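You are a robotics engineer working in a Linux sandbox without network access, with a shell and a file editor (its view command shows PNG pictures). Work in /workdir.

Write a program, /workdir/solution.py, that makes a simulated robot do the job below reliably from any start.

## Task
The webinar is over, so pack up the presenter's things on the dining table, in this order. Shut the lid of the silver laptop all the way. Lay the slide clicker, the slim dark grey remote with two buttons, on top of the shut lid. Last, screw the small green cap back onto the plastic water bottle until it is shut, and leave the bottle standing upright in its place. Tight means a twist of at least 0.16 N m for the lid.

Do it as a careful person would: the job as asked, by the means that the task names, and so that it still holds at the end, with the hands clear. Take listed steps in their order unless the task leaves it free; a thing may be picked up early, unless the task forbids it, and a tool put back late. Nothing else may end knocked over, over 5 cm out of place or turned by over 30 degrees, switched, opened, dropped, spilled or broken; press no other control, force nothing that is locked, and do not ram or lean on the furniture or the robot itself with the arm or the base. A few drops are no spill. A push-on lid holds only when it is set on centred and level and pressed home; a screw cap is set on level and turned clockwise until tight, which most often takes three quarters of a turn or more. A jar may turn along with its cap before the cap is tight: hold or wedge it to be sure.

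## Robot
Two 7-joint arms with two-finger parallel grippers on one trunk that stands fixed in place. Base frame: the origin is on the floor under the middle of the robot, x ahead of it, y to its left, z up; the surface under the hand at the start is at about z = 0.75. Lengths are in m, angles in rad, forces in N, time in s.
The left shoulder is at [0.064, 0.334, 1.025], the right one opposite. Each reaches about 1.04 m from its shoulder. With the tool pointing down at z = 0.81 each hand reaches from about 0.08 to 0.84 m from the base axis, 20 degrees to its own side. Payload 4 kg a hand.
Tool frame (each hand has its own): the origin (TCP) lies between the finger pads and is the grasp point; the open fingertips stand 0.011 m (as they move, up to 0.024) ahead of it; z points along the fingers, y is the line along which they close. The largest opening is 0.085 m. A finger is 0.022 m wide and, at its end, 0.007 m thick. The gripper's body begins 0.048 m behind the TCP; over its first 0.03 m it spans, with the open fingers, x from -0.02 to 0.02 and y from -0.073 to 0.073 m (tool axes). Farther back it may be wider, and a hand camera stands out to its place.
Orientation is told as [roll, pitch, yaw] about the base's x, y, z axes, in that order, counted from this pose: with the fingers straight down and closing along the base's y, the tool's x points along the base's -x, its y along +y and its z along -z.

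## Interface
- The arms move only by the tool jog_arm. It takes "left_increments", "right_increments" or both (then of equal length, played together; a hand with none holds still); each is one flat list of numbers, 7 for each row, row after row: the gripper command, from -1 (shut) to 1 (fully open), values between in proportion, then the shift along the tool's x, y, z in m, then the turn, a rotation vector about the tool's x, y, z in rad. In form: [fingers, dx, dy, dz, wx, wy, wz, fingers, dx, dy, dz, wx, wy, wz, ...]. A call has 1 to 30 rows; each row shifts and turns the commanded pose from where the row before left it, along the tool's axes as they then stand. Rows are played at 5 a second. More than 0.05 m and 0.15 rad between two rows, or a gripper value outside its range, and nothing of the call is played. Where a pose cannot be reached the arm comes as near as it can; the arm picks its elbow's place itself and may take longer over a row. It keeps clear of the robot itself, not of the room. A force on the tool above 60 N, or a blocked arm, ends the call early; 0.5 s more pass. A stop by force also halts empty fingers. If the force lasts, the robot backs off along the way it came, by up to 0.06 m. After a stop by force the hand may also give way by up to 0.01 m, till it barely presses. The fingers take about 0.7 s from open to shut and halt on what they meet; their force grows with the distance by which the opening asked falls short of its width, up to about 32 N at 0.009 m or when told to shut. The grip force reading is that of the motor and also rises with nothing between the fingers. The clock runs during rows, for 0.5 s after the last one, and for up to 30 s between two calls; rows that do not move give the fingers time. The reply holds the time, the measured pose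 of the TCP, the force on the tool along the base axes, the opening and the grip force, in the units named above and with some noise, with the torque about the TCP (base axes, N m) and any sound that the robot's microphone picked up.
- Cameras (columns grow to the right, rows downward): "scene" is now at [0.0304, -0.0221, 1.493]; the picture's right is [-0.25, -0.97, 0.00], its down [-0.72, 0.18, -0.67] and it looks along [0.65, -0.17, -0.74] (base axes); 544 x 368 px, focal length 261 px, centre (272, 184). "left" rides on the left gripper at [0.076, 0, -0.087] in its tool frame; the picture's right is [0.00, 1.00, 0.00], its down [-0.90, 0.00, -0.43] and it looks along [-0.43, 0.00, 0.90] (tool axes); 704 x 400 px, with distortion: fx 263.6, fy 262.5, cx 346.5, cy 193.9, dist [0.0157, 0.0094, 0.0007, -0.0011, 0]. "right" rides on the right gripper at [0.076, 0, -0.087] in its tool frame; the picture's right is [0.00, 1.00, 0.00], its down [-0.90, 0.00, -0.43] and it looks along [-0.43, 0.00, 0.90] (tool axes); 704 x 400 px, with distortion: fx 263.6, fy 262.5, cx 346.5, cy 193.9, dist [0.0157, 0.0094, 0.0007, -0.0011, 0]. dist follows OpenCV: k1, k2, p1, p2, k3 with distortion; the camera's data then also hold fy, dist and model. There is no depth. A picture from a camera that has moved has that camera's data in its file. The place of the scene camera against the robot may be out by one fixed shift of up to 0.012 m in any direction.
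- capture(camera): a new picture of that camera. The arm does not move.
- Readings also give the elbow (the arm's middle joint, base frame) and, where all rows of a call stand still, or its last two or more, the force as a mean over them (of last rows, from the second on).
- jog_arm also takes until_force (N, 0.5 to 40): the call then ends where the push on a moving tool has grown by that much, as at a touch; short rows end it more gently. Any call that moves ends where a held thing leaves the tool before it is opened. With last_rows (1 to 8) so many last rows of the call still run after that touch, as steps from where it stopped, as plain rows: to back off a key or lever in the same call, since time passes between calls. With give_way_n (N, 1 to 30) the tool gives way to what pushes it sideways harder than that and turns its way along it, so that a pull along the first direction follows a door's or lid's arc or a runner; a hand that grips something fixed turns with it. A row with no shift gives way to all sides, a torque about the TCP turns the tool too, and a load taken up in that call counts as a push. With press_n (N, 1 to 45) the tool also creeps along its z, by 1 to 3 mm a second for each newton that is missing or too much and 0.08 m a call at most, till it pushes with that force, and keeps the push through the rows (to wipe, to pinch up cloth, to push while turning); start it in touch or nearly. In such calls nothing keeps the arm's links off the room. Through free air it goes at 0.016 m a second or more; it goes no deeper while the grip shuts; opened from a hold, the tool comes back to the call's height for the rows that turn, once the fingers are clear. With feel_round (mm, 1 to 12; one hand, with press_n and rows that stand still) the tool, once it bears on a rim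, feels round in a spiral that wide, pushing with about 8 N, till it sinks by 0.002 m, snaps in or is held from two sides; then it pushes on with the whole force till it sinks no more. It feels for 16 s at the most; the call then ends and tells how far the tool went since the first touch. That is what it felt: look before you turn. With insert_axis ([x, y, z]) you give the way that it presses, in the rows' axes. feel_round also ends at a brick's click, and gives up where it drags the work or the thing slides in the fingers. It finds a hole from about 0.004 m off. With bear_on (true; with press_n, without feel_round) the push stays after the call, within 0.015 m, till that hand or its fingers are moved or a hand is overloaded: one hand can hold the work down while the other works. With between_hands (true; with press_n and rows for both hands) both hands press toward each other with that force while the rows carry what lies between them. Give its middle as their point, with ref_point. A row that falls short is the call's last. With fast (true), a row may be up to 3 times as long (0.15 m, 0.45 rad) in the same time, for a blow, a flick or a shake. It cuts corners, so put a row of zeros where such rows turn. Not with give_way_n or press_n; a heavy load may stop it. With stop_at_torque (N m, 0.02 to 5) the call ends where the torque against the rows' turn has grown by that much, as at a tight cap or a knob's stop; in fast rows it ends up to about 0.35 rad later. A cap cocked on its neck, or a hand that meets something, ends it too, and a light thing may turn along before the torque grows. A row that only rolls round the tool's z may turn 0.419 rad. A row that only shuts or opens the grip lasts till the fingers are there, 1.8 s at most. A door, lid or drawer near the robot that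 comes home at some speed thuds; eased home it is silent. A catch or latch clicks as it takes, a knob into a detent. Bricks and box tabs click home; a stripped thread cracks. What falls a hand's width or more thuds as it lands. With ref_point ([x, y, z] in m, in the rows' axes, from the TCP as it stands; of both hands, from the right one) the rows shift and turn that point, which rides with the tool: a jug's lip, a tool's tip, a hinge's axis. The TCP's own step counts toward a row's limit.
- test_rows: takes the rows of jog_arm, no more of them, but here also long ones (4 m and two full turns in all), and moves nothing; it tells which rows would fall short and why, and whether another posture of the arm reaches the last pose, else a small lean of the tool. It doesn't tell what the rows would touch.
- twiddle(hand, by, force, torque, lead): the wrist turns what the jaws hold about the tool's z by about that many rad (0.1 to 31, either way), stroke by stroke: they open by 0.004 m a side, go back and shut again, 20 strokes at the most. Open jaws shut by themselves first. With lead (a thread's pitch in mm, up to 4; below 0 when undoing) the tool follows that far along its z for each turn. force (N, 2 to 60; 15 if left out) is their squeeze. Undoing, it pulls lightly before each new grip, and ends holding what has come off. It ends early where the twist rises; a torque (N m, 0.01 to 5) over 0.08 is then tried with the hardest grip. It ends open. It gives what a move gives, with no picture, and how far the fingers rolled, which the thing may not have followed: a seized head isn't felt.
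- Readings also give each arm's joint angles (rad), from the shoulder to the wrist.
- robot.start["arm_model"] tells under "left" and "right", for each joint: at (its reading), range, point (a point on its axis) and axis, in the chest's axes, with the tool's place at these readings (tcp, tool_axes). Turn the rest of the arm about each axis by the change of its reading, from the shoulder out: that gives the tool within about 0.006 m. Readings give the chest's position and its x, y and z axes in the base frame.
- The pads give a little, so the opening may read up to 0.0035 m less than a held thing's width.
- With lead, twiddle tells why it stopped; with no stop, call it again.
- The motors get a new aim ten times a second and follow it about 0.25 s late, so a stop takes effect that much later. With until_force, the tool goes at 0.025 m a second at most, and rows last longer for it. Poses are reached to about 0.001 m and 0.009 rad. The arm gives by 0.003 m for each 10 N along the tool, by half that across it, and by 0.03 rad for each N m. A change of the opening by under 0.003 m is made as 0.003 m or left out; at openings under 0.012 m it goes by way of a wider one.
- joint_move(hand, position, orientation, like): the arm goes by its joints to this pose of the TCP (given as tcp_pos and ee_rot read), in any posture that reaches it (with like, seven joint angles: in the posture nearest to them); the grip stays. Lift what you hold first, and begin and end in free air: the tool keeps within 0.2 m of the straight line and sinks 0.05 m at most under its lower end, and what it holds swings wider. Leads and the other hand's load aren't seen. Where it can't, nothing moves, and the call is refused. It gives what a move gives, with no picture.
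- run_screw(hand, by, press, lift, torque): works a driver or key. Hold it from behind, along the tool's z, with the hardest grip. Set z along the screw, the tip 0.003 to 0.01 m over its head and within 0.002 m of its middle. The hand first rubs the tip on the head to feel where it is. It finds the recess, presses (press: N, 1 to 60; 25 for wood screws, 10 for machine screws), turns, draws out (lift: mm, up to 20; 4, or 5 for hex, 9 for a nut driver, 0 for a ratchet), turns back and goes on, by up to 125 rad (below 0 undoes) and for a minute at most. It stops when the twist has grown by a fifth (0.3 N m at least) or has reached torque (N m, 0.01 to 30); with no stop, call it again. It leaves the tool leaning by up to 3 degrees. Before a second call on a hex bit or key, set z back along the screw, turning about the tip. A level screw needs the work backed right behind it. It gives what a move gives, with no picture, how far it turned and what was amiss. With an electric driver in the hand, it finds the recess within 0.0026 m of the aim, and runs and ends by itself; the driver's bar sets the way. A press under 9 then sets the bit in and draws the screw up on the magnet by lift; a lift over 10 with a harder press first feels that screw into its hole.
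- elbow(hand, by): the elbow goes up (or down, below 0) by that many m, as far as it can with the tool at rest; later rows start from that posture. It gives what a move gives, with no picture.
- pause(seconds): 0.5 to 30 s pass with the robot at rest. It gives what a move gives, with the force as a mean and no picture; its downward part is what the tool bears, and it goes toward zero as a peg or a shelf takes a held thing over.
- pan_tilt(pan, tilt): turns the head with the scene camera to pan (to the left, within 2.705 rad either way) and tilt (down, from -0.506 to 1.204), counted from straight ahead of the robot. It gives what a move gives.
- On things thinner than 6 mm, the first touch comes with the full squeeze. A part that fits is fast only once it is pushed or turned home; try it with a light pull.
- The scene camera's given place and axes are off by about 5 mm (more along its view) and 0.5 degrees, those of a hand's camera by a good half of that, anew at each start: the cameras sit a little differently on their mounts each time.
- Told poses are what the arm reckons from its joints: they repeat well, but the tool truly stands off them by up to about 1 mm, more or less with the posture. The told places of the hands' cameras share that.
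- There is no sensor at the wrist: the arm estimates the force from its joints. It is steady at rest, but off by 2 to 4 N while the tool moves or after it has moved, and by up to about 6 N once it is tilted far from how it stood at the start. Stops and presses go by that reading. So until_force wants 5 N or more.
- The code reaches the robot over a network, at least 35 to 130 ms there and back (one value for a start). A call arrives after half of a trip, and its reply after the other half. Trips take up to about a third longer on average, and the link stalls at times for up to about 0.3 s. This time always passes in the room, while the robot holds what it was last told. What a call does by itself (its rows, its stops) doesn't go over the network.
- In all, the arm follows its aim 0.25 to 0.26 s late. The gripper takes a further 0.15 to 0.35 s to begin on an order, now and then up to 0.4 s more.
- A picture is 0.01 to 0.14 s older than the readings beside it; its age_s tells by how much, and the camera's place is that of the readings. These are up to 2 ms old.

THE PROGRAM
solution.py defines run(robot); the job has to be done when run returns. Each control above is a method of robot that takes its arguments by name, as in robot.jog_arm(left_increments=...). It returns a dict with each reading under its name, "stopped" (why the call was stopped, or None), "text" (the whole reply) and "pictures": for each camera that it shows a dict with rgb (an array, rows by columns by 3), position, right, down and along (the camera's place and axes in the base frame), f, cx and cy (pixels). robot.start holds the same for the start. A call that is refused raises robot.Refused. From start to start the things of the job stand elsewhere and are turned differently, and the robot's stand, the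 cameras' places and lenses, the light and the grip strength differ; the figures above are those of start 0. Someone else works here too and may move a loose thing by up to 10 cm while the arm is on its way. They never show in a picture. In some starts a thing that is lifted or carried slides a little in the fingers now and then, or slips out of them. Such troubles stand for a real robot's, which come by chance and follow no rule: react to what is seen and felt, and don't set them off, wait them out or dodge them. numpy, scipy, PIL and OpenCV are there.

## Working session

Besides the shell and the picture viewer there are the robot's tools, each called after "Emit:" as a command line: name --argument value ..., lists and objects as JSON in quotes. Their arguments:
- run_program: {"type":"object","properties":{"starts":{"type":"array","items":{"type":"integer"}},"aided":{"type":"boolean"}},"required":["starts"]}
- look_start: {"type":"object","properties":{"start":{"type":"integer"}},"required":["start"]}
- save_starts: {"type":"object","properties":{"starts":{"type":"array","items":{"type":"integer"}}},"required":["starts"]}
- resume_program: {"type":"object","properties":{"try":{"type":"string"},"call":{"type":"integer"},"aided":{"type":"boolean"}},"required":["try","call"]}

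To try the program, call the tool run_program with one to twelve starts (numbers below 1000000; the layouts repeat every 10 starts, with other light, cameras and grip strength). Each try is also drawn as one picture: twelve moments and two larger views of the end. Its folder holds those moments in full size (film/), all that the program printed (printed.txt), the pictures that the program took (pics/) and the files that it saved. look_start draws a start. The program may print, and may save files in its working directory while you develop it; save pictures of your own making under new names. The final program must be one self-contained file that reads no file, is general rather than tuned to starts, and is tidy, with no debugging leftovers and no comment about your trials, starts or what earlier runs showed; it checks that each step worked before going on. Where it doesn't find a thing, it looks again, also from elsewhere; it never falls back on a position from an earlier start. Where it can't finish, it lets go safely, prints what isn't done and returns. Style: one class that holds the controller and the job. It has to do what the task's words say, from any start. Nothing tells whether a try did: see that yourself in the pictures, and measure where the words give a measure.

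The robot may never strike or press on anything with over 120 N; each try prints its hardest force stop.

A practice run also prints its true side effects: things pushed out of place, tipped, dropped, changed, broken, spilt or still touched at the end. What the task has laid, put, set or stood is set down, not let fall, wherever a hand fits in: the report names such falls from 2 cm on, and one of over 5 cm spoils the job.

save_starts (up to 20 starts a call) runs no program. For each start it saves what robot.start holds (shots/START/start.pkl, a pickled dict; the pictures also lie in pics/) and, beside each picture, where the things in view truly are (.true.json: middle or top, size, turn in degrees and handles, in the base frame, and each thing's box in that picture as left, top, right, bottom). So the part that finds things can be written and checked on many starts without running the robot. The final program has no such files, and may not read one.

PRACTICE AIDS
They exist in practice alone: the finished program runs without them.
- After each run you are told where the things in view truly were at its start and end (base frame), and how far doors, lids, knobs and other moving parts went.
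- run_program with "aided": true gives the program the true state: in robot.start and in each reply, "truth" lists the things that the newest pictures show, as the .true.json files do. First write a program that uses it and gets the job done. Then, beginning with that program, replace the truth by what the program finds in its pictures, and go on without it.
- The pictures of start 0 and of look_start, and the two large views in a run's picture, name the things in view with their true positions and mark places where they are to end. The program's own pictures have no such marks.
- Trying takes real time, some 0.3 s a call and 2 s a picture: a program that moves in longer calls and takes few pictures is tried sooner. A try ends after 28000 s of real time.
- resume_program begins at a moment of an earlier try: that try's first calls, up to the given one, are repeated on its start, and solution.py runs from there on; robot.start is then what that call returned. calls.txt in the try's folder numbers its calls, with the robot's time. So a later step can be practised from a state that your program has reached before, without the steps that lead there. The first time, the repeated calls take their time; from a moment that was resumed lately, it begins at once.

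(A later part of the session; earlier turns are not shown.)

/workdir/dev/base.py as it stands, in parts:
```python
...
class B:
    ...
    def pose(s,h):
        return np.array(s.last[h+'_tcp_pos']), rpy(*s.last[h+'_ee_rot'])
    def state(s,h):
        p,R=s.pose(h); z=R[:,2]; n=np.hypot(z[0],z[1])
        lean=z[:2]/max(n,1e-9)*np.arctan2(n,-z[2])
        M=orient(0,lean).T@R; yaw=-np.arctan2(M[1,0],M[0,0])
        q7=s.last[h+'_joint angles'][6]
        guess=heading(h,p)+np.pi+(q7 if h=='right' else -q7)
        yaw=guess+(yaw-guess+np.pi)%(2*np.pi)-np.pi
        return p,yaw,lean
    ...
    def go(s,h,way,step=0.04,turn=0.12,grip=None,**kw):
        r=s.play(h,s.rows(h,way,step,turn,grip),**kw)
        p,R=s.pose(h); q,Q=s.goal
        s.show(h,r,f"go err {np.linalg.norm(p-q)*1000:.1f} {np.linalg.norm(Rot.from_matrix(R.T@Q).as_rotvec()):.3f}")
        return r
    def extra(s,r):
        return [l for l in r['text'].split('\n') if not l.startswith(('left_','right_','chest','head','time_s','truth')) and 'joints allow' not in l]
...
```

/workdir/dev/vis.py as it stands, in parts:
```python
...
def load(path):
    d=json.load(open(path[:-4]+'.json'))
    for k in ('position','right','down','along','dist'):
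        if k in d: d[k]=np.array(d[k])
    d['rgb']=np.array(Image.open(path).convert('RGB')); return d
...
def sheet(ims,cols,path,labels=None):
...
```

View /workdir/v/a.png

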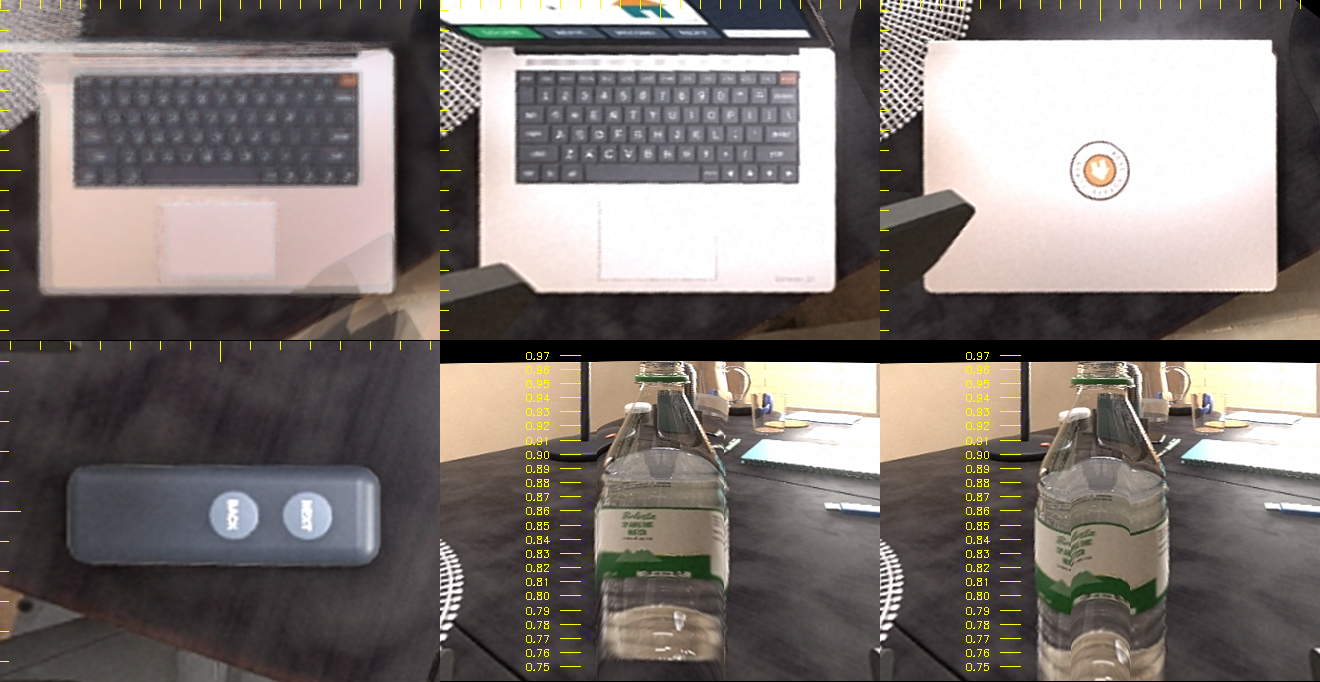

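View /workdir/v/b.png

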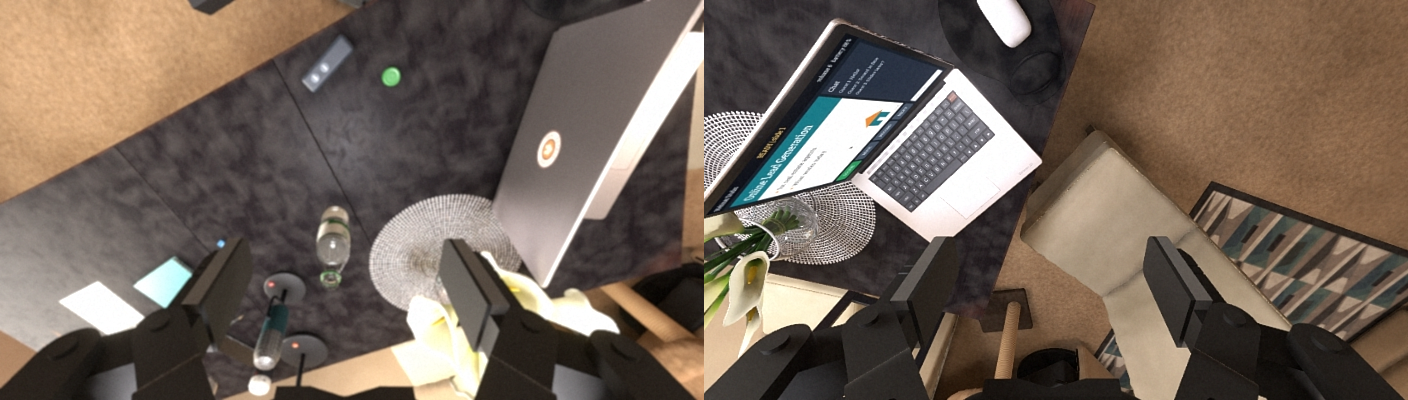

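```bash
mkdir -p /workdir/src; cd /workdir; cat > src/a_head.py <<'EOF'
"""Shut the laptop, lay the slide clicker on it, and screw the cap onto the water bottle."""

import cv2
import numpy as np
from scipy.optimize import minimize
from scipy.spatial.transform import Rotation

# The robot. A tool pose is a position, a yaw and a lean (horizontal direction times angle).
SHOULDER = {"left": np.array([0.06, 0.33, 1.025]), "right": np.array([0.06, -0.33, 1.025])}
WRIST_TO_TCP = 0.3095
WRIST_REACH = (0.26, 0.725)
MAX_GAP = 0.085
TIPS_AHEAD = 0.0225
UP = np.array([0.0, 0.0, 1.0])
POINTING_DOWN = np.diag([-1.0, 1.0, -1.0])

# The things. Heights count from the table top.
TABLE = 0.75
WORK_AREA = (0.25, 0.95, -0.70, 0.45)
LAPTOP_HALF = (0.176, 0.1215)
DECK_HEIGHT, SHUT_HEIGHT = 0.015, 0.023
HINGE_BACK, HINGE_HEIGHT = 0.118, 0.014
LID_LENGTH, LID_THICKNESS, LID_WIDEST = 0.24, 0.010, np.radians(105)
CLICKER_HALF, CLICKER_HEIGHT = (0.0525, 0.017), 0.018
CAP_RADIUS, CAP_HEIGHT = 0.016, 0.013
BOTTLE_RADIUS, BOTTLE_HEIGHT = 0.032, 0.213
RING_RADIUS, RING_HEIGHT = 0.015, 0.202
BAND_HEIGHT, LABEL_HEIGHT = 0.070, 0.097


def flat(angle):
    """The horizontal unit vector at this angle."""
    return np.array([np.cos(angle), np.sin(angle), 0.0])


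def at_height(xy, z):
    return np.array([xy[0], xy[1], z])


def apart(a, b):
    """Horizontal distance."""
    return float(np.hypot(a[0] - b[0], a[1] - b[1]))


def wrap(angle, period=2 * np.pi):
    return (angle + period / 2) % period - period / 2


EOF
cat > src/b_see.py <<'EOF'
# ---------------------------------------------------------------- pictures

def project(view, points):
    """Pixel places of base-frame points; points outside the lens's field fall off the picture."""
    offset = np.asarray(points, float) - view["position"]
    depth = np.maximum(offset @ view["along"], 1e-3)
    x = np.clip(offset @ view["right"] / depth, -3, 3)
    y = np.clip(offset @ view["down"] / depth, -3, 3)
    k1, k2, p1, p2, k3 = view.get("dist", np.zeros(5))
    r2 = x * x + y * y
    gain = 1 + r2 * (k1 + r2 * (k2 + r2 * k3))
    u = x * gain + 2 * p1 * x * y + p2 * (r2 + 2 * x * x)
    v = y * gain + 2 * p2 * x * y + p1 * (r2 + 2 * y * y)
    return np.stack([view["cx"] + view["f"] * u, view["cy"] + view.get("fy", view["f"]) * v], -1) - 0.5


def on_plane(view, pixel, z):
    """The point at height z that a pixel shows."""
    lens = np.array([[view["f"], 0, view["cx"]], [0, view.get("fy", view["f"]), view["cy"]], [0, 0, 1]])
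    x, y = cv2.undistortPoints(np.array([[pixel]], float) + 0.5, lens, view.get("dist", np.zeros(5)))[0, 0]
    ray = view["along"] + x * view["right"] + y * view["down"]
    return view["position"] + ray * (z - view["position"][2]) / min(ray[2], -1e-3)


def prepare(picture, tool=None):
    """Add brightness, greenness and a mask of what the fingers leave in sight; tool is (place, axes, gap)."""
    view = dict(picture)
    rgb = view["rgb"].astype(np.float32)
    red, green, blue = np.log(cv2.GaussianBlur(rgb, (0, 0), 0.6) + 25).transpose(2, 0, 1)
    view["light"] = np.log(rgb.mean(2) + 25)
    view["green"] = np.clip(green - np.maximum(red, blue), 0, 0.5)
    clear = np.ones(rgb.shape[:2], np.uint8)
    if tool is not None:
        place, axes, gap = tool
        half = gap / 2
        tip = 0.024 - 0.013 * (gap / MAX_GAP) ** 2
        finger = [(x, half + y, tip + z) for x in (-0.012, 0.012) for y, z in ((0, 0), (0.009, 0), (0, -0.075), (0.02, -0.04))]
        links = [(x, y, z) for x in (-0.02, 0.02) for y, z in ((half, tip - 0.05), (half + 0.03, tip - 0.042), (0.075, -0.06), (half, -0.08))]
        for part in (finger, links):
            for side in (-1, 1):
                corners = project(view, place + (np.array(part) * (1, side, 1)) @ axes.T)
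                cv2.fillConvexPoly(clear, cv2.convexHull(np.rint(corners).astype(np.int32)), 0)
    view["clear"] = cv2.erode(clear, np.ones((7, 7), np.uint8)).astype(np.float32)
    return view


def read(view, layer, points):
    """A layer's values at base-frame points (a grid of them), and where they are in sight."""
    pixels = project(view, points).astype(np.float32)
    values = cv2.remap(view[layer], pixels, None, cv2.INTER_LINEAR, borderMode=cv2.BORDER_REPLICATE)
    return values, cv2.remap(view["clear"], pixels, None, cv2.INTER_LINEAR)


def grid(x0, x1, y0, y1, step):
    return np.meshgrid(np.arange(x0, x1, step), np.arange(y0, y1, step))


def laid_out(u, v, pose, z):
    """Base-frame points for the coordinates u, v of a thing lying at pose (x, y, yaw)."""
    return at_height(pose, z) + u[..., None] * flat(pose[2]) + v[..., None] * flat(pose[2] + np.pi / 2)


def box(u, v, half_u, half_v, soft):
    return np.clip(0.5 - np.maximum(abs(u) - half_u, abs(v) - half_v) / soft, 0, 1)


def disc(u, v, radius, soft):
    return np.clip(0.5 - (np.hypot(u, v) - radius) / soft, 0, 1)


def pattern(name):
    """How a flat thing looks from above: its grid, the grid's step and the brightness on it."""
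    if name == "clicker":
        step = 0.002
        u, v = grid(-0.063, 0.064, -0.027, 0.028, step)
        buttons = disc(u - 0.005, v, 0.008, 0.003) + disc(u - 0.0295, v, 0.008, 0.003)
        shade = 0.45 * box(u, v, *CLICKER_HALF, 0.004) + 0.65 * buttons
    elif name == "clicker on lid":
        step = 0.002
        u, v = grid(-0.063, 0.064, -0.027, 0.028, step)
        buttons = disc(u - 0.005, v, 0.008, 0.003) + disc(u - 0.0295, v, 0.008, 0.003)
        shade = 0.55 * buttons - box(u, v, *CLICKER_HALF, 0.004)
    elif name == "open laptop":
        step = 0.005
        u, v = grid(-0.2, 0.201, -0.145, 0.111, step)
        shade = box(u, v, *LAPTOP_HALF, 0.008) - 0.8 * box(u, v - 0.042, 0.141, 0.056, 0.008)
    else:
        step = 0.005
        u, v = grid(-0.2, 0.201, -0.145, 0.151, step)
        shade = box(u, v - 0.003, 0.176, 0.1245, 0.008)
    return u, v, step, shade.astype(np.float32)


def likeness(view, shape, pose, z):
    """Correlation of a pattern with the picture at this pose, less for each part that is out of sight."""
    u, v, _, shade = shape
    light, weight = read(view, "light", laid_out(u, v, pose, z))
    seen = weight.mean()
    if seen < 0.3:
        return 0.0
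    light = light - np.average(light, weights=weight)
    shade = shade - np.average(shade, weights=weight)
    spread = (np.mean(weight * light ** 2) + 0.002) * np.mean(weight * shade ** 2)
    return float(np.mean(weight * light * shade) / np.sqrt(spread + 1e-9) * min(1.0, 0.25 + seen))


def climb(score, start, steps):
    """The nearest peak of score and its height."""
    start = np.asarray(start, float)
    simplex = np.vstack([start, start + np.diag(steps)])
    best = minimize(lambda p: -score(p), start, method="Nelder-Mead",
                    options={"initial_simplex": simplex, "xatol": 5e-5, "fatol": 1e-4})
    return best.x, -best.fun


def match_pattern(view, name, z, area):
    """The pose (x, y, yaw) in area at which a flat thing fits best, and how well."""
    shape = u, v, step, shade = pattern(name)
    margin = np.hypot(u, v).max()
    middle = ((area[0] + area[1]) / 2, (area[2] + area[3]) / 2)
    half = np.hypot(area[1] - area[0], area[3] - area[2]) / 2 + margin
    xs, ys = grid(-half, half, -half, half, step)
    light, weight = read(view, "light", laid_out(xs, ys, (*middle, 0.0), z))
    if weight.sum() < shade.size / 3:
        return None, 0.0
    around = cv2.blur(light * weight, shade.shape) + 1e-3 * np.average(light, weights=weight)
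    light = weight * light + (1 - weight) * around / (cv2.blur(weight, shade.shape) + 1e-3)
    light = (light - light.mean()).astype(np.float32)
    shade = shade - shade.mean()
    peaks = []
    for yaw in np.arange(0, 2 * np.pi, np.radians(7.5)):
        turn = cv2.getRotationMatrix2D((half / step, half / step), np.degrees(yaw), 1)
        turned = cv2.warpAffine(light, turn, light.shape)
        fit = cv2.matchTemplate(turned, shade, cv2.TM_CCORR)
        mean, square = (cv2.blur(a, shade.shape[::-1], anchor=(0, 0))[:fit.shape[0], :fit.shape[1]] for a in (turned, turned ** 2))
        fit /= np.sqrt(np.maximum(square - mean ** 2, 0) + 0.002)
        a, b = xs[:fit.shape[0], :fit.shape[1]] - u[0, 0], ys[:fit.shape[0], :fit.shape[1]] - v[0, 0]
        x = middle[0] + a * np.cos(yaw) - b * np.sin(yaw)
        y = middle[1] + a * np.sin(yaw) + b * np.cos(yaw)
        fit[(x < area[0]) | (x > area[1]) | (y < area[2]) | (y > area[3])] = -np.inf
        k = np.unravel_index(np.argmax(fit), fit.shape)
        peaks.append((fit[k], (x[k], y[k], yaw)))
    peaks.sort(key=lambda peak: -peak[0])
    fits = [climb(lambda p: likeness(view, shape, p, z), pose, (step, step, 0.05)) for _, pose in peaks[:5]]
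    return max(fits, key=lambda fit: fit[1])


def cap_outline(view, centre):
    """The outline that a level cap with this centre has in the picture."""
    rim = [centre + CAP_RADIUS * flat(a) + side * CAP_HEIGHT / 2 * UP
           for a in np.linspace(0, 2 * np.pi, 32, endpoint=False) for side in (-1, 1)]
    return cv2.convexHull(project(view, rim).astype(np.float32))


def match_cap(view, z, area):
    """The centre of the green patch in area that is most like a cap centred at height z, and how like."""
    count, labels, stats, _ = cv2.connectedComponentsWithStats((view["green"] > 0.12).astype(np.uint8))
    best = (None, 0.0)
    for label in range(1, count):
        if stats[label, cv2.CC_STAT_AREA] < 20:
            continue
        patch = labels == label
        patch &= view["green"] > min(0.2, 0.5 * np.median(view["green"][patch]))
        hull = cv2.convexHull(cv2.findNonZero(patch.astype(np.uint8)))
        filled = cv2.fillConvexPoly(np.zeros(patch.shape, np.uint8), hull, 1)
        pixel = np.argwhere(filled).mean(0)[::-1]
        centre = on_plane(view, pixel, z)
        if not (area[0] < centre[0] < area[1] and area[2] < centre[1] < area[3]):
            continue
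        outline = np.rint(cap_outline(view, centre) * 16).astype(np.int32)
        model = cv2.fillConvexPoly(np.zeros(patch.shape, np.uint8), outline, 1, shift=4) > 0
        overlap = ((model & patch).sum() + (model & (filled > 0)).sum()) / 2 / (model | patch).sum()
        if overlap > best[1]:
            best = (centre, float(overlap))
    return best


def ring_score(view, x, y, table):
    """How plainly the neck's green ring shows round each place of a grid."""
    centre = np.stack([x, y, np.full_like(x, table + RING_HEIGHT)], -1)
    quarters = np.zeros((4,) + x.shape)
    for k in range(24):
        way = flat(k * np.pi / 12)
        on, inside, outside = (read(view, "green", centre + r * way)[0]
                               for r in (RING_RADIUS, RING_RADIUS - 0.007, RING_RADIUS + 0.007))
        quarters[k // 6] += (np.sqrt(on) - np.sqrt((inside + outside) / 2)) / 6
    return (quarters.mean(0) + quarters.min(0)) / 2 * read(view, "clear", centre)[1]


def label_score(view, x, y, table):
    """How plainly the label, white over a green band, shows on a bottle at each place of a grid."""
    facing = np.arctan2(view["position"][1] - y, view["position"][0] - x)
    band, white = np.zeros(x.shape), np.zeros(x.shape)
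    for turn in np.linspace(-1.0, 1.0, 7):
        wall = np.stack([x + BOTTLE_RADIUS * np.cos(facing + turn), y + BOTTLE_RADIUS * np.sin(facing + turn), 0 * x + table], -1)
        on, seen = read(view, "green", wall + BAND_HEIGHT * UP)
        above, below = (read(view, "green", wall + h * UP)[0] for h in (LABEL_HEIGHT, BAND_HEIGHT - 0.025))
        band += seen * (np.sqrt(on) - np.sqrt((above + below) / 2)) / 7
        white += seen * (read(view, "light", wall + LABEL_HEIGHT * UP)[0] - read(view, "light", wall + BAND_HEIGHT * UP)[0]) / 7
    return np.minimum(band, white + 0.1)


def match_bottle(views, table, area):
    """The place in area where ring and label agree best over the views, and how well."""
    x, y = grid(*area, 0.003)
    ring = sum(np.maximum(ring_score(view, x, y, table), 0) for view in views)
    label = sum(np.maximum(label_score(view, x, y, table), 0) for view in views)
    score = np.sqrt(ring * cv2.dilate(label, np.ones((3, 3), np.uint8)))
    k = np.unravel_index(np.argmax(score), score.shape)
    return np.array([x[k], y[k]]), float(score[k])


def match_ring(view, table, near, reach):
    """The neck's place, finely, from a close view of its ring, and how plainly that shows."""
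    x, y = grid(near[0] - reach, near[0] + reach, near[1] - reach, near[1] + reach, 0.00025)
    score = cv2.GaussianBlur(ring_score(view, x, y, table), (0, 0), 3)
    k = np.unravel_index(np.argmax(score), score.shape)
    return np.array([x[k], y[k]]), float(score[k])


EOF
cat > dev/ev.py <<'EOF'
import sys,time; sys.path.insert(0,'/workdir/dev')
from vis import load, sheet, pickle, json, glob
exec(open('/workdir/src/a_head.py').read()+open('/workdir/src/b_see.py').read())
np.set_printoptions(precision=4, suppress=True, linewidth=200)
def tool(r,h): return (np.array(r[h+'_tcp_pos']),Rotation.from_euler('xyz',r[h+'_ee_rot']).as_matrix()@POINTING_DOWN,r[h+'_finger_gap'])
def start_views(i):
    s=pickle.load(open(f'/workdir/shots/{i}/start.pkl','rb'))
    T={t['name']:t for cam in ('left','scene','right') for t in json.load(open(f'/workdir/shots/{i}/pics/000_{cam}.true.json'))['things']}
    if 'lid' not in T: T['lid']={'centre':np.array(T['laptop']['centre'])+(-0.267,-0.299,-0.003)}
    return {c:prepare(s['pictures'][c],None if c=='scene' else tool(s,c)) for c in ('left','right','scene')},T
def run_views(run):
    return [prepare(c,None if c['cam']=='scene' else tool(c['read'],c['cam'])) for c in pickle.load(open(f'/workdir/runs/{run}/shots.pkl','rb'))]
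def err(res,t):
    p,s=res
    if p is None: return '   none      '
    e=apart(p,t['centre'])*1000
    return f"{s:.2f}/{e:4.0f}mm" + (f"/{np.degrees(wrap(p[2]-np.radians(t['yaw']))):4.0f}" if 'size' in t and t['size'][0]!=t['size'][1] else '')
EOF
cat > dev/t1.py <<'EOF'
from ev import *
for i in range(20):
    V,T=start_views(i); t=time.time()
    print(i,'lap',*[err(match_pattern(V[c],'open laptop',TABLE+DECK_HEIGHT,WORK_AREA),T['laptop']) for c in ('left','scene')],
      '| clk',*[err(match_pattern(V[c],'clicker',TABLE+CLICKER_HEIGHT,WORK_AREA),T['slide clicker']) for c in V],
      '| cap',*[err(match_cap(V[c],TABLE+CAP_HEIGHT/2,WORK_AREA),T['lid']) for c in V],
      '| bot',*[err(match_bottle([V[c]],TABLE,WORK_AREA),T['water bottle']) for c in V],err(match_bottle(list(V.values()),TABLE,WORK_AREA),T['water bottle']),round(time.time()-t))
EOF
cd dev; python3 t1.py; python3 - <<'EOF'
from ev import *
S=run_views('003_start0')
sheet([(S[i]['rgb']*(0.4+0.6*S[i]['clear'][...,None])+np.array([0,0,70])*(1-S[i]['clear'][...,None])).clip(0,255).astype(np.uint8) for i in (3,9,11,25)],2,'../v/a.png')
EOF
```

```text
0 lap 0.90/   4mm/  -0 0.79/  10mm/  -0 | clk 0.87/   5mm/  -1 0.84/   3mm/  -1 0.85/   7mm/  -1 | cap 0.93/   2mm 0.90/   2mm 0.92/   7mm | bot 0.33/   4mm 0.07/ 337mm 0.17/   6mm 0.47/   4mm 21
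1 lap 0.84/   3mm/  -0 0.47/  17mm/   2 | clk 0.82/   5mm/   2 0.83/   8mm/   1 0.85/  13mm/   0 | cap 0.87/   4mm 0.97/   6mm 0.93/  14mm | bot 0.05/  27mm 0.22/   4mm 0.07/  18mm 0.37/   4mm 19
2 lap 0.83/   6mm/  -1 0.47/ 793mm/ 131 | clk 0.81/   8mm/  -1 0.82/   4mm/   0 0.89/   6mm/   1 | cap 0.85/   7mm 0.96/   3mm 0.95/   6mm | bot 0.00/ 638mm 0.36/   4mm 0.10/   6mm 0.58/   6mm 20
3 lap 0.91/   6mm/  -0 0.49/ 390mm/ 119 | clk 0.85/   4mm/   1 0.89/   3mm/   1 0.90/   7mm/   2 | cap 0.84/   3mm 0.85/   2mm 0.84/   7mm | bot 0.01/ 397mm 0.10/   4mm 0.04/ 177mm 0.10/   4mm 19
4 lap 0.84/   7mm/  -0 0.46/ 336mm/  88 | clk 0.84/   4mm/  -1 0.87/   3mm/   1 0.83/   8mm/   0 | cap 0.69/   2mm 0.95/   4mm 0.90/   7mm | bot 0.00/ 244mm 0.10/   6mm 0.00/ 622mm 0.15/   6mm 19
5 lap 0.92/   1mm/  -0 0.72/  12mm/   0 | clk 0.85/   1mm/  -2 0.83/   2mm/   2 0.86/  14mm/  -1 | cap 0.91/   2mm 0.97/   1mm 0.90/  13mm | bot 0.05/ 272mm 0.20/   4mm 0.06/ 276mm 0.20/   4mm 20
6 lap 0.87/   5mm/   0 0.47/  14mm/-179 | clk 0.77/   8mm/  -1 0.83/   6mm/   0 0.87/   9mm/  -1 | cap 0.78/   4mm 0.94/   3mm 0.90/   7mm | bot 0.06/  23mm 0.25/   4mm 0.07/ 306mm 0.41/   4mm 20
7 lap 0.91/   8mm/  -0 0.64/  16mm/  -1 | clk 0.80/   8mm/   2 0.83/   1mm/  -1 0.85/  13mm/  -1 | cap 0.85/   8mm 0.94/   2mm 0.88/  13mm | bot 0.01/ 459mm 0.27/   7mm 0.22/  12mm 0.27/   7mm 21
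8 lap 0.90/   5mm/  -0 0.47/ 229mm/ -74 | clk 0.81/   4mm/  -1 0.91/   1mm/  -0 0.89/  11mm/  -0 | cap 0.72/   3mm 0.93/   2mm 0.85/  10mm | bot 0.04/  28mm 0.16/   4mm 0.08/  10mm 0.28/   4mm 20
9 lap 0.85/   7mm/  -0 0.45/ 380mm/ 119 | clk 0.87/   5mm/  -0 0.85/   6mm/   1 0.86/  11mm/  -0 | cap 0.88/   3mm 0.94/   4mm 0.87/  14mm | bot 0.00/ 568mm 0.11/   1mm 0.07/  13mm 0.36/   1mm 20
10 lap 0.89/   1mm/   0 0.79/   4mm/  -0 | clk 0.69/ 416mm/ 179 0.86/   3mm/  -1 0.87/   3mm/  -1 | cap 0.87/   2mm 0.96/   1mm 0.88/   2mm | bot 0.04/ 393mm 0.06/ 322mm 0.10/   3mm 0.18/   3mm 19
11 lap 0.85/   1mm/  -1 0.58/  13mm/   1 | clk 0.86/   4mm/   1 0.84/   7mm/   1 0.89/  10mm/   1 | cap 0.90/   4mm 0.95/   4mm 0.91/   9mm | bot 0.33/   6mm 0.29/   4mm 0.14/  11mm 0.44/   4mm 20
12 lap 0.88/   4mm/  -0 0.50/  18mm/   1 | clk 0.78/   6mm/  -1 0.89/   8mm/   1 0.85/  16mm/   2 | cap 0.84/   2mm 0.93/   6mm 0.93/  18mm | bot 0.03/ 481mm 0.31/   1mm 0.22/  21mm 0.31/   1mm 21
13 lap 0.91/   6mm/  -0 0.51/  11mm/   0 | clk 0.84/   4mm/  -0 0.90/   3mm/   1 0.91/  13mm/   1 | cap 0.90/   3mm 0.97/   4mm 0.94/  12mm | bot 0.04/ 258mm 0.25/   6mm 0.03/  10mm 0.25/   6mm 21
14 lap 0.91/   9mm/   0 0.67/  14mm/   0 | clk 0.88/  11mm/  -1 0.87/   5mm/   1 0.85/   7mm/   1 | cap 0.81/  10mm 0.95/   4mm 0.91/   6mm | bot 0.00/ 622mm 0.19/   3mm 0.09/   6mm 0.27/   3mm 22
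15 lap 0.90/   6mm/  -0 0.72/  10mm/  -0 | clk 0.84/   5mm/  -2 0.82/   6mm/   2 0.86/   4mm/   0 | cap 0.85/   6mm 0.96/   2mm 0.90/   6mm | bot 0.06/  34mm 0.13/   1mm 0.02/ 277mm 0.20/   1mm 19
16 lap 0.85/   3mm/  -0 0.46/ 370mm/ 119 | clk 0.85/   5mm/  -1 0.83/   6mm/   0 0.84/   4mm/  -1 | cap 0.92/   3mm 0.94/   2mm 0.94/   4mm | bot 0.03/ 217mm 0.32/   4mm 0.17/   4mm 0.50/   4mm 20
17 lap 0.87/   5mm/   0 0.56/  10mm/  -1 | clk 0.85/   3mm/   1 0.84/   5mm/  -1 0.85/  10mm/  -0 | cap 0.90/   2mm 0.95/   4mm 0.95/   9mm | bot 0.06/  27mm 0.30/   4mm 0.12/   8mm 0.49/   4mm 20
18 lap 0.90/   5mm/  -1 0.59/  13mm/  -3 | clk 0.80/   4mm/  -2 0.89/   1mm/  -1 0.88/  14mm/   0 | cap 0.83/   4mm 0.97/   1mm 0.65/  13mm | bot 0.00/ 537mm 0.17/   3mm 0.10/  20mm 0.23/   3mm 19
19 lap 0.90/   2mm/   0 0.72/   1mm/   0 | clk 0.85/   2mm/  -1 0.82/   9mm/   0 0.89/   5mm/  -1 | cap 0.78/   2mm 0.96/   5mm 0.92/   3mm | bot 0.02/ 478mm 0.16/   1mm 0.04/   2mm 0.31/   1mm 19
```

View /workdir/v/a.png

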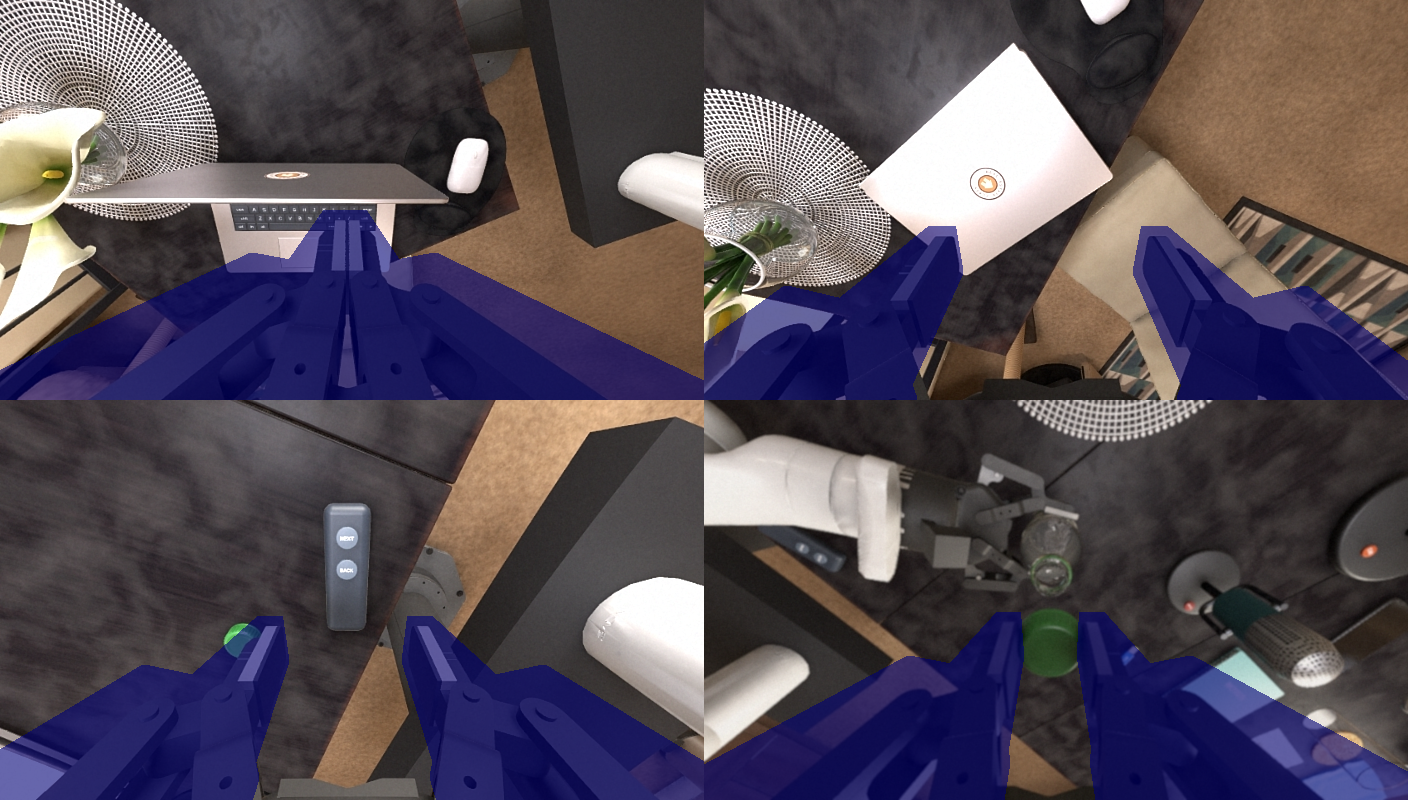

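```bash
cd /workdir/dev; cat > t2.py <<'EOF'
from ev import *
S=run_views('003_start0')
def near(p,r): return (p[0]-r,p[0]+r,p[1]-r,p[1]+r)
for i,v in enumerate(S):
    T=v['truth']; t=time.time(); out=[]
    if v['cam']=='scene' and i>2: continue
    out+=['lap',err(match_pattern(v,'open laptop',TABLE+DECK_HEIGHT,near(T['laptop']['centre'],0.15)),T['laptop']),'shut',err(match_pattern(v,'shut laptop',TABLE+SHUT_HEIGHT,near(T['laptop']['centre'],0.15)),T['laptop'])]
    out+=['clk',err(match_pattern(v,'clicker',TABLE+CLICKER_HEIGHT,near(T['slide clicker']['centre'],0.12)),T['slide clicker'])]
    out+=['cap',err(match_cap(v,T['lid']['centre'][2],WORK_AREA),T['lid'])]
    out+=['bot',err(match_bottle([v],TABLE,near(T['water bottle']['centre'],0.15)),T['water bottle'])]
    p,s=match_ring(v,TABLE,T['water bottle']['centre'],0.012); out+=['ring',(p-np.array(T['water bottle']['centre'][:2]))*1000,round(s,2)]
    print(i,v['cam'][0],v['tag'][:12].ljust(12),*out)
ims=[]
for i in (25,26,27):
    v=S[i]; p,s=match_ring(v,TABLE,(0.626,-0.427),0.012); c=project(v,at_height(p,0.952)).astype(int)
    for lay in (v['rgb'],np.dstack([(v['green']*500).astype(np.uint8)]*3)):
        im=cv2.resize(lay[c[1]-40:c[1]+40,c[0]-40:c[0]+40],None,fx=5,fy=5,interpolation=cv2.INTER_NEAREST)
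        for a in np.arange(0,6.28,0.26):
            q=(project(v,at_height(p,0.952)+0.015*flat(a))-c+40.5)*5; cv2.circle(im,tuple(q.astype(int)),2,(255,0,0),-1)
        ims.append(im)
sheet(ims[0::2]+ims[1::2],3,'../v/a.png')
EOF
python3 t2.py
```

```text
0 r survey       lap 0.49/  14mm/  -2 shut 0.56/ 183mm/ -10 clk 0.89/   2mm/  -1 cap 0.91/   2mm bot 0.17/   3mm ring [ 2.   -1.25] 0.18
1 l survey       lap 0.91/   3mm/  -0 shut 0.72/   7mm/   0 clk 0.00/  90mm/-176 cap 0.39/ 356mm bot 0.00/ 212mm ring [-12. -12.] 0.0
2 s survey       lap 0.79/  10mm/  -0 shut 0.69/   7mm/ 180 clk 0.85/   7mm/  -2 cap 0.93/   7mm bot 0.16/   7mm ring [ 5.5  -3.75] 0.11
3 l overlid      lap 0.52/   2mm/  -1 shut 0.58/   8mm/ 180 clk 0.00/ 142mm/ 168 cap 0.05/ 502mm bot 0.00/ 212mm ring [-12. -12.] 0.0
9 l closed       lap 0.59/   9mm/-180 shut 0.92/   2mm/   0 clk 0.00/ 162mm/  64 cap 0.12/ 512mm bot 0.00/ 212mm ring [-12. -12.] 0.0
10 l clicker_high lap 0.25/  73mm/ 116 shut 0.51/  58mm/  92 clk 0.89/   2mm/  -1 cap 0.99/   1mm bot 0.00/ 212mm ring [-12. -12.] 0.0
11 l clicker_near lap 0.00/  82mm/ -61 shut 0.00/ 207mm/ 126 clk 0.86/   1mm/  -0 cap 0.71/   3mm bot 0.00/ 212mm ring [-12. -12.] 0.0
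12 l clicker_held lap    none       shut    none       clk 0.79/ 141mm/ -13 cap 0.41/   7mm bot 0.00/ 212mm ring [-12. -12.] 0.0
13 l clicker_lift lap 0.00/ 108mm/  21 shut 0.00/ 126mm/ 156 clk 0.00/ 103mm/  46 cap 0.98/   1mm bot 0.00/ 212mm ring [-12. -12.] 0.0
14 l clicker_over lap 0.49/ 136mm/   0 shut 0.00/ 118mm/ 156 clk 0.90/   1mm/  -0 cap 0.98/   1mm bot 0.00/ 212mm ring [-12. -12.] 0.0
15 l clicker_laid lap 0.53/  11mm/ 180 shut 0.88/   3mm/   1 clk 0.00/ 129mm/-172 cap    none       bot 0.00/ 212mm ring [-12. -12.] 0.0
16 r survey2      lap 0.55/   3mm/ 179 shut 0.88/   5mm/ 180 clk 0.89/   2mm/  -0 cap 0.90/   1mm bot 0.26/   4mm ring [ 2.25 -2.5 ] 0.26
17 r cap_near     lap 0.00/  56mm/ -61 shut 0.00/  67mm/ -61 clk 0.82/   4mm/   0 cap 0.89/   2mm bot 0.00/ 212mm ring [-12. -12.] 0.0
18 r cap_down     lap 0.00/ 177mm/ 119 shut    none       clk 0.79/   7mm/  -0 cap 0.97/   3mm bot 0.00/ 212mm ring [-12. -12.] 0.0
19 r cap_held     lap    none       shut    none       clk 0.79/   7mm/  -0 cap 0.95/   3mm bot 0.00/ 212mm ring [-12. -12.] 0.0
20 r cap_lift     lap 0.57/  77mm/  91 shut 0.88/   5mm/ 180 clk 0.88/   3mm/  -1 cap 0.91/   3mm bot 0.00/ 212mm ring [-12. -12.] 0.0
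21 l bottle_pre   lap 0.00/  59mm/ 119 shut 0.00/ 138mm/ -61 clk 0.00/ 169mm/ 166 cap 0.00/ 240mm bot 0.06/  22mm ring [  8.75 -12.  ] 0.01
23 l bottle_in    lap    none       shut    none       clk    none       cap    none       bot 0.00/ 212mm ring [-12. -12.] 0.0
25 r neck         lap 0.00/ 165mm/ 149 shut 0.00/  78mm/ 172 clk 0.69/  49mm/ 168 cap 0.92/   1mm bot 0.04/  52mm ring [ 1.5 -0. ] 0.17
26 r neck         lap 0.00/  90mm/  -9 shut 0.00/  75mm/ 172 clk 0.75/  46mm/ 166 cap 0.92/   2mm bot 0.03/  69mm ring [ 1.   -0.75] 0.2
27 r neck         lap 0.00/ 171mm/  82 shut 0.00/ 146mm/-151 clk 0.00/ 147mm/ -51 cap 0.91/   3mm bot 0.04/  77mm ring [ 1.25 -1.25] 0.16
```

View /workdir/v/a.png

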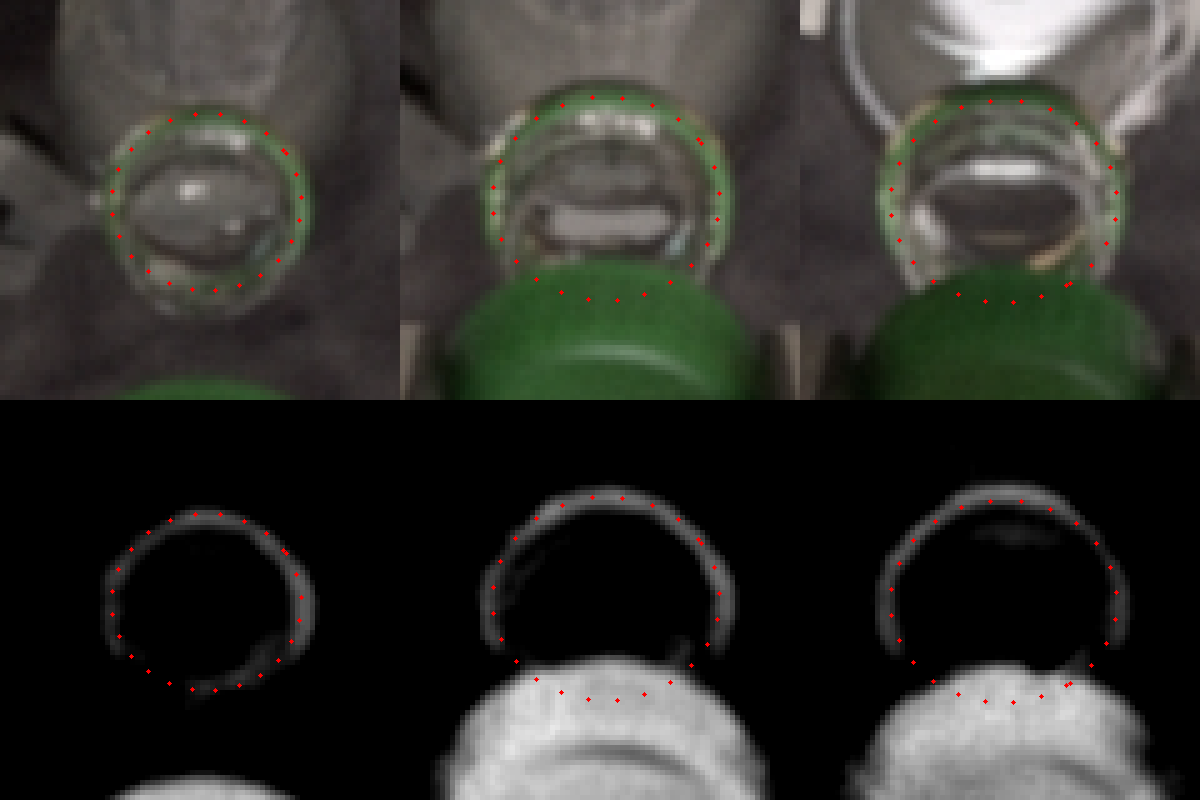

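```bash
cd /workdir/dev; cat > t3.py <<'EOF'
from ev import *
S=run_views('003_start0')
def near(p,r): return (p[0]-r,p[0]+r,p[1]-r,p[1]+r)
ims=[];lab=[]
def crop(v,p,z):
    u,w=grid(-0.07,0.07,-0.035,0.035,0.0005); px=project(v,laid_out(u,w,p,z)).astype(np.float32)
    return (cv2.remap(v['rgb'],px,None,cv2.INTER_LINEAR)*(0.5+0.5*cv2.remap(v['clear'],px,None,cv2.INTER_LINEAR))[...,None]).astype(np.uint8)
def face(v,p):
    u,w=grid(-0.046,0.047,-0.013,0.0135,0.002); sh=disc(u-0.005,w,0.008,0.003)+disc(u-0.0295,w,0.008,0.003)
    return likeness(v,(u,w,0.002,sh),p,0.769)
for i in (10,11,12,14,17,18,25,26):
    v=S[i]; p,s=match_pattern(v,'clicker',0.768,near(v['truth']['slide clicker']['centre'],0.12)); ims.append(crop(v,p,0.768)); lab.append(f'{i} {s:.2f} {face(v,p):.2f}')
for i in (0,1,6,10,12,14,18,19):
    V,T=start_views(i)
    for c in V:
        p,s=match_pattern(V[c],'clicker',0.768,WORK_AREA if i==10 else near(T['slide clicker']['centre'],0.05)); ims.append(crop(V[c],p,0.768)); lab.append(f'{i}{c} {s:.2f} {face(V[c],p):.2f}')
sheet(ims,4,'../v/a.png',lab)
EOF
python3 t3.py
```

```text
(no output)
```

View /workdir/v/a.png

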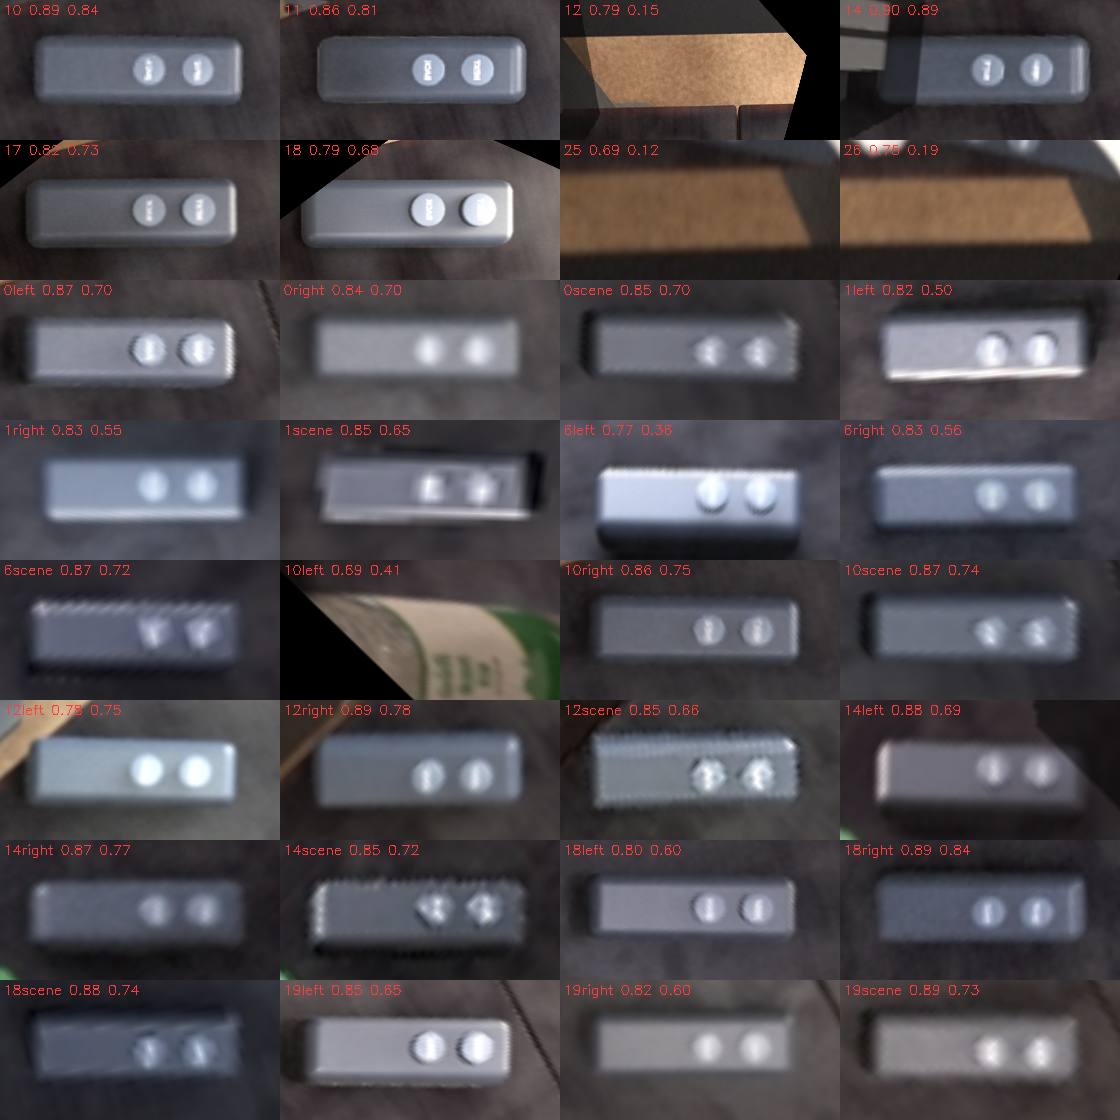

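```bash
cd /workdir; cat > dev/e3.py <<'EOF'
def run(robot):
    b=B(robot); b.grip={'left':0.060/0.085*2-1,'right':1}
    h='left'; p,yaw,_=b.state(h); b.show=lambda *a:None
    for z in (0.85,0.83,0.815,0.80,0.80,0.79,0.775):
        r=b.go(h,[((0.333,-0.296,z),)],step=0.02)
        t=[x for x in r['truth'] if x['name']=='slide clicker']
        print(r['time_s'],r['left_tcp_pos'],r['left_contact_force'],r['left_finger_gap'],[(x['centre'],x['yaw']) for x in t],b.extra(r))
EOF
cat dev/base.py dev/e3.py > solution.py
```

```text
(no output)
```

Emit:
resume_program --try "runs/003_start0" --call 29 --aided true

```text
start 0: the program ran to its end; ended at 47 s after 7 calls; force stops 0; side effects: none; picture: runs/008_start0/film.png
truly, at the start (base frame, m): laptop lid middle [0.595, -0.029, 0.872], turned to 101.5 degrees (shut 0.0, open 105.0); slide clicker middle [0.333, -0.296, 0.759], turned -71.0 degrees; laptop middle [0.667, 0.099, 0.759], turned 151.0 degrees; water bottle middle [0.626, -0.427, 0.856], turned -165.0 degrees; left mouse button middle [0.345, 0.109, 0.771], slid to -0.0 (shut 0.0, open 0.001); clicker back button middle [0.335, -0.302, 0.768], slid to -0.0 (shut 0.0, open 0.002); right mouse button middle [0.319, 0.126, 0.771], slid to -0.0 (shut 0.0, open 0.001); lid middle [0.4, -0.2, 0.756], turned 0.0 degrees; clicker next button middle [0.343, -0.324, 0.768], slid to -0.0 (shut 0.0, open 0.002); computer mouse middle [0.346, 0.139, 0.768], turned 146.0 degrees
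truly, at the end (base frame, m): laptop lid middle [0.665, 0.093, 0.77], turned to -0.0 degrees (shut 0.0, open 105.0); slide clicker middle [0.327, -0.229, 0.759], turned -71.0 degrees; laptop middle [0.668, 0.099, 0.758], turned 151.0 degrees; water bottle middle [0.626, -0.427, 0.856], turned -165.0 degrees; clicker next button middle [0.337, -0.257, 0.768], slid to -0.0 (shut 0.0, open 0.002); clicker back button middle [0.329, -0.234, 0.768], slid to -0.0 (shut 0.0, open 0.002); lid middle [0.4, -0.2, 0.756], turned 0.0 degrees; left mouse button middle [0.345, 0.109, 0.771], slid to -0.0 (shut 0.0, open 0.001); louder key middle [0.528, 0.073, 0.764], slid to -0.0 (shut 0.0, open 0.002); quieter key middle [0.546, 0.063, 0.764], slid to -0.0 (shut 0.0, open 0.002); power key middle [0.511, 0.083, 0.764], slid to -0.0 (shut 0.0, open 0.002); f10 key middle [0.563, 0.054, 0.764], slid to -0.0 (shut 0.0, open 0.002); f9 key middle [0.581, 0.044, 0.764], slid to -0.0 (shut 0.0, open 0.002); right mouse button middle [0.319, 0.126, 0.771], slid to -0.0 (shut 0.0, open 0.001); f8 key middle [0.598, 0.034, 0.764], slid to -0.0 (shut 0.0, open 0.002); home key middle [0.615, 0.025, 0.764], slid to -0.0 (shut 0.0, open 0.002)
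truly, parts that move: laptop lid turns from 0 (shut) to 105 (open) degrees: 101.5 at the start, -0 to 101.5 on the way, -0 at the end; left mouse button slides from 0 (shut) to 1 (open) mm: -0 at the start, -0 to -0 on the way, -0 at the end; clicker back button slides from 0 (shut) to 2 (open) mm: -0 at the start, -0 to -0 on the way, -0 at the end; right mouse button slides from 0 (shut) to 1 (open) mm: -0 at the start, -0 to -0 on the way, -0 at the end; clicker next button slides from 0 (shut) to 2 (open) mm: -0 at the start, -0 to -0 on the way, -0 at the end; f10 key slides from 0 (shut) to 2 (open) mm: -0 at the start, -0 to -0 on the way, -0 at the end; quieter key slides from 0 (shut) to 2 (open) mm: -0 at the start, -0 to -0 on the way, -0 at the end; f9 key slides from 0 (shut) to 2 (open) mm: -0 at the start, -0 to -0 on the way, -0 at the end
42.0 [0.3331, -0.2955, 0.8508] [-0.1, 4.2, -1.7] 0.06 [([0.333, -0.296, 0.759], -71.0)] []
43.0 [0.3329, -0.2966, 0.8303] [0.7, 3.9, -0.6] 0.06 [([0.333, -0.296, 0.759], -71.0)] []
43.9 [0.3333, -0.2957, 0.8148] [1.0, 2.8, -1.1] 0.06 [([0.328, -0.237, 0.759], -71.0)] []
44.7 [0.3327, -0.2958, 0.7998] [-0.7, 0.7, -0.9] 0.06 [([0.328, -0.23, 0.759], -72.0)] []
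45.7 [0.3339, -0.2959, 0.8] [-0.7, 0.9, -1.1] 0.06 [([0.328, -0.23, 0.759], -72.0)] []
46.5 [0.332, -0.2961, 0.7904] [0.2, 0.5, -1.4] 0.06 [([0.328, -0.23, 0.759], -72.0)] []
47.4 [0.333, -0.2962, 0.775] [-0.4, 1.8, -2.1] 0.06 [([0.327, -0.229, 0.759], -71.0)] []
```

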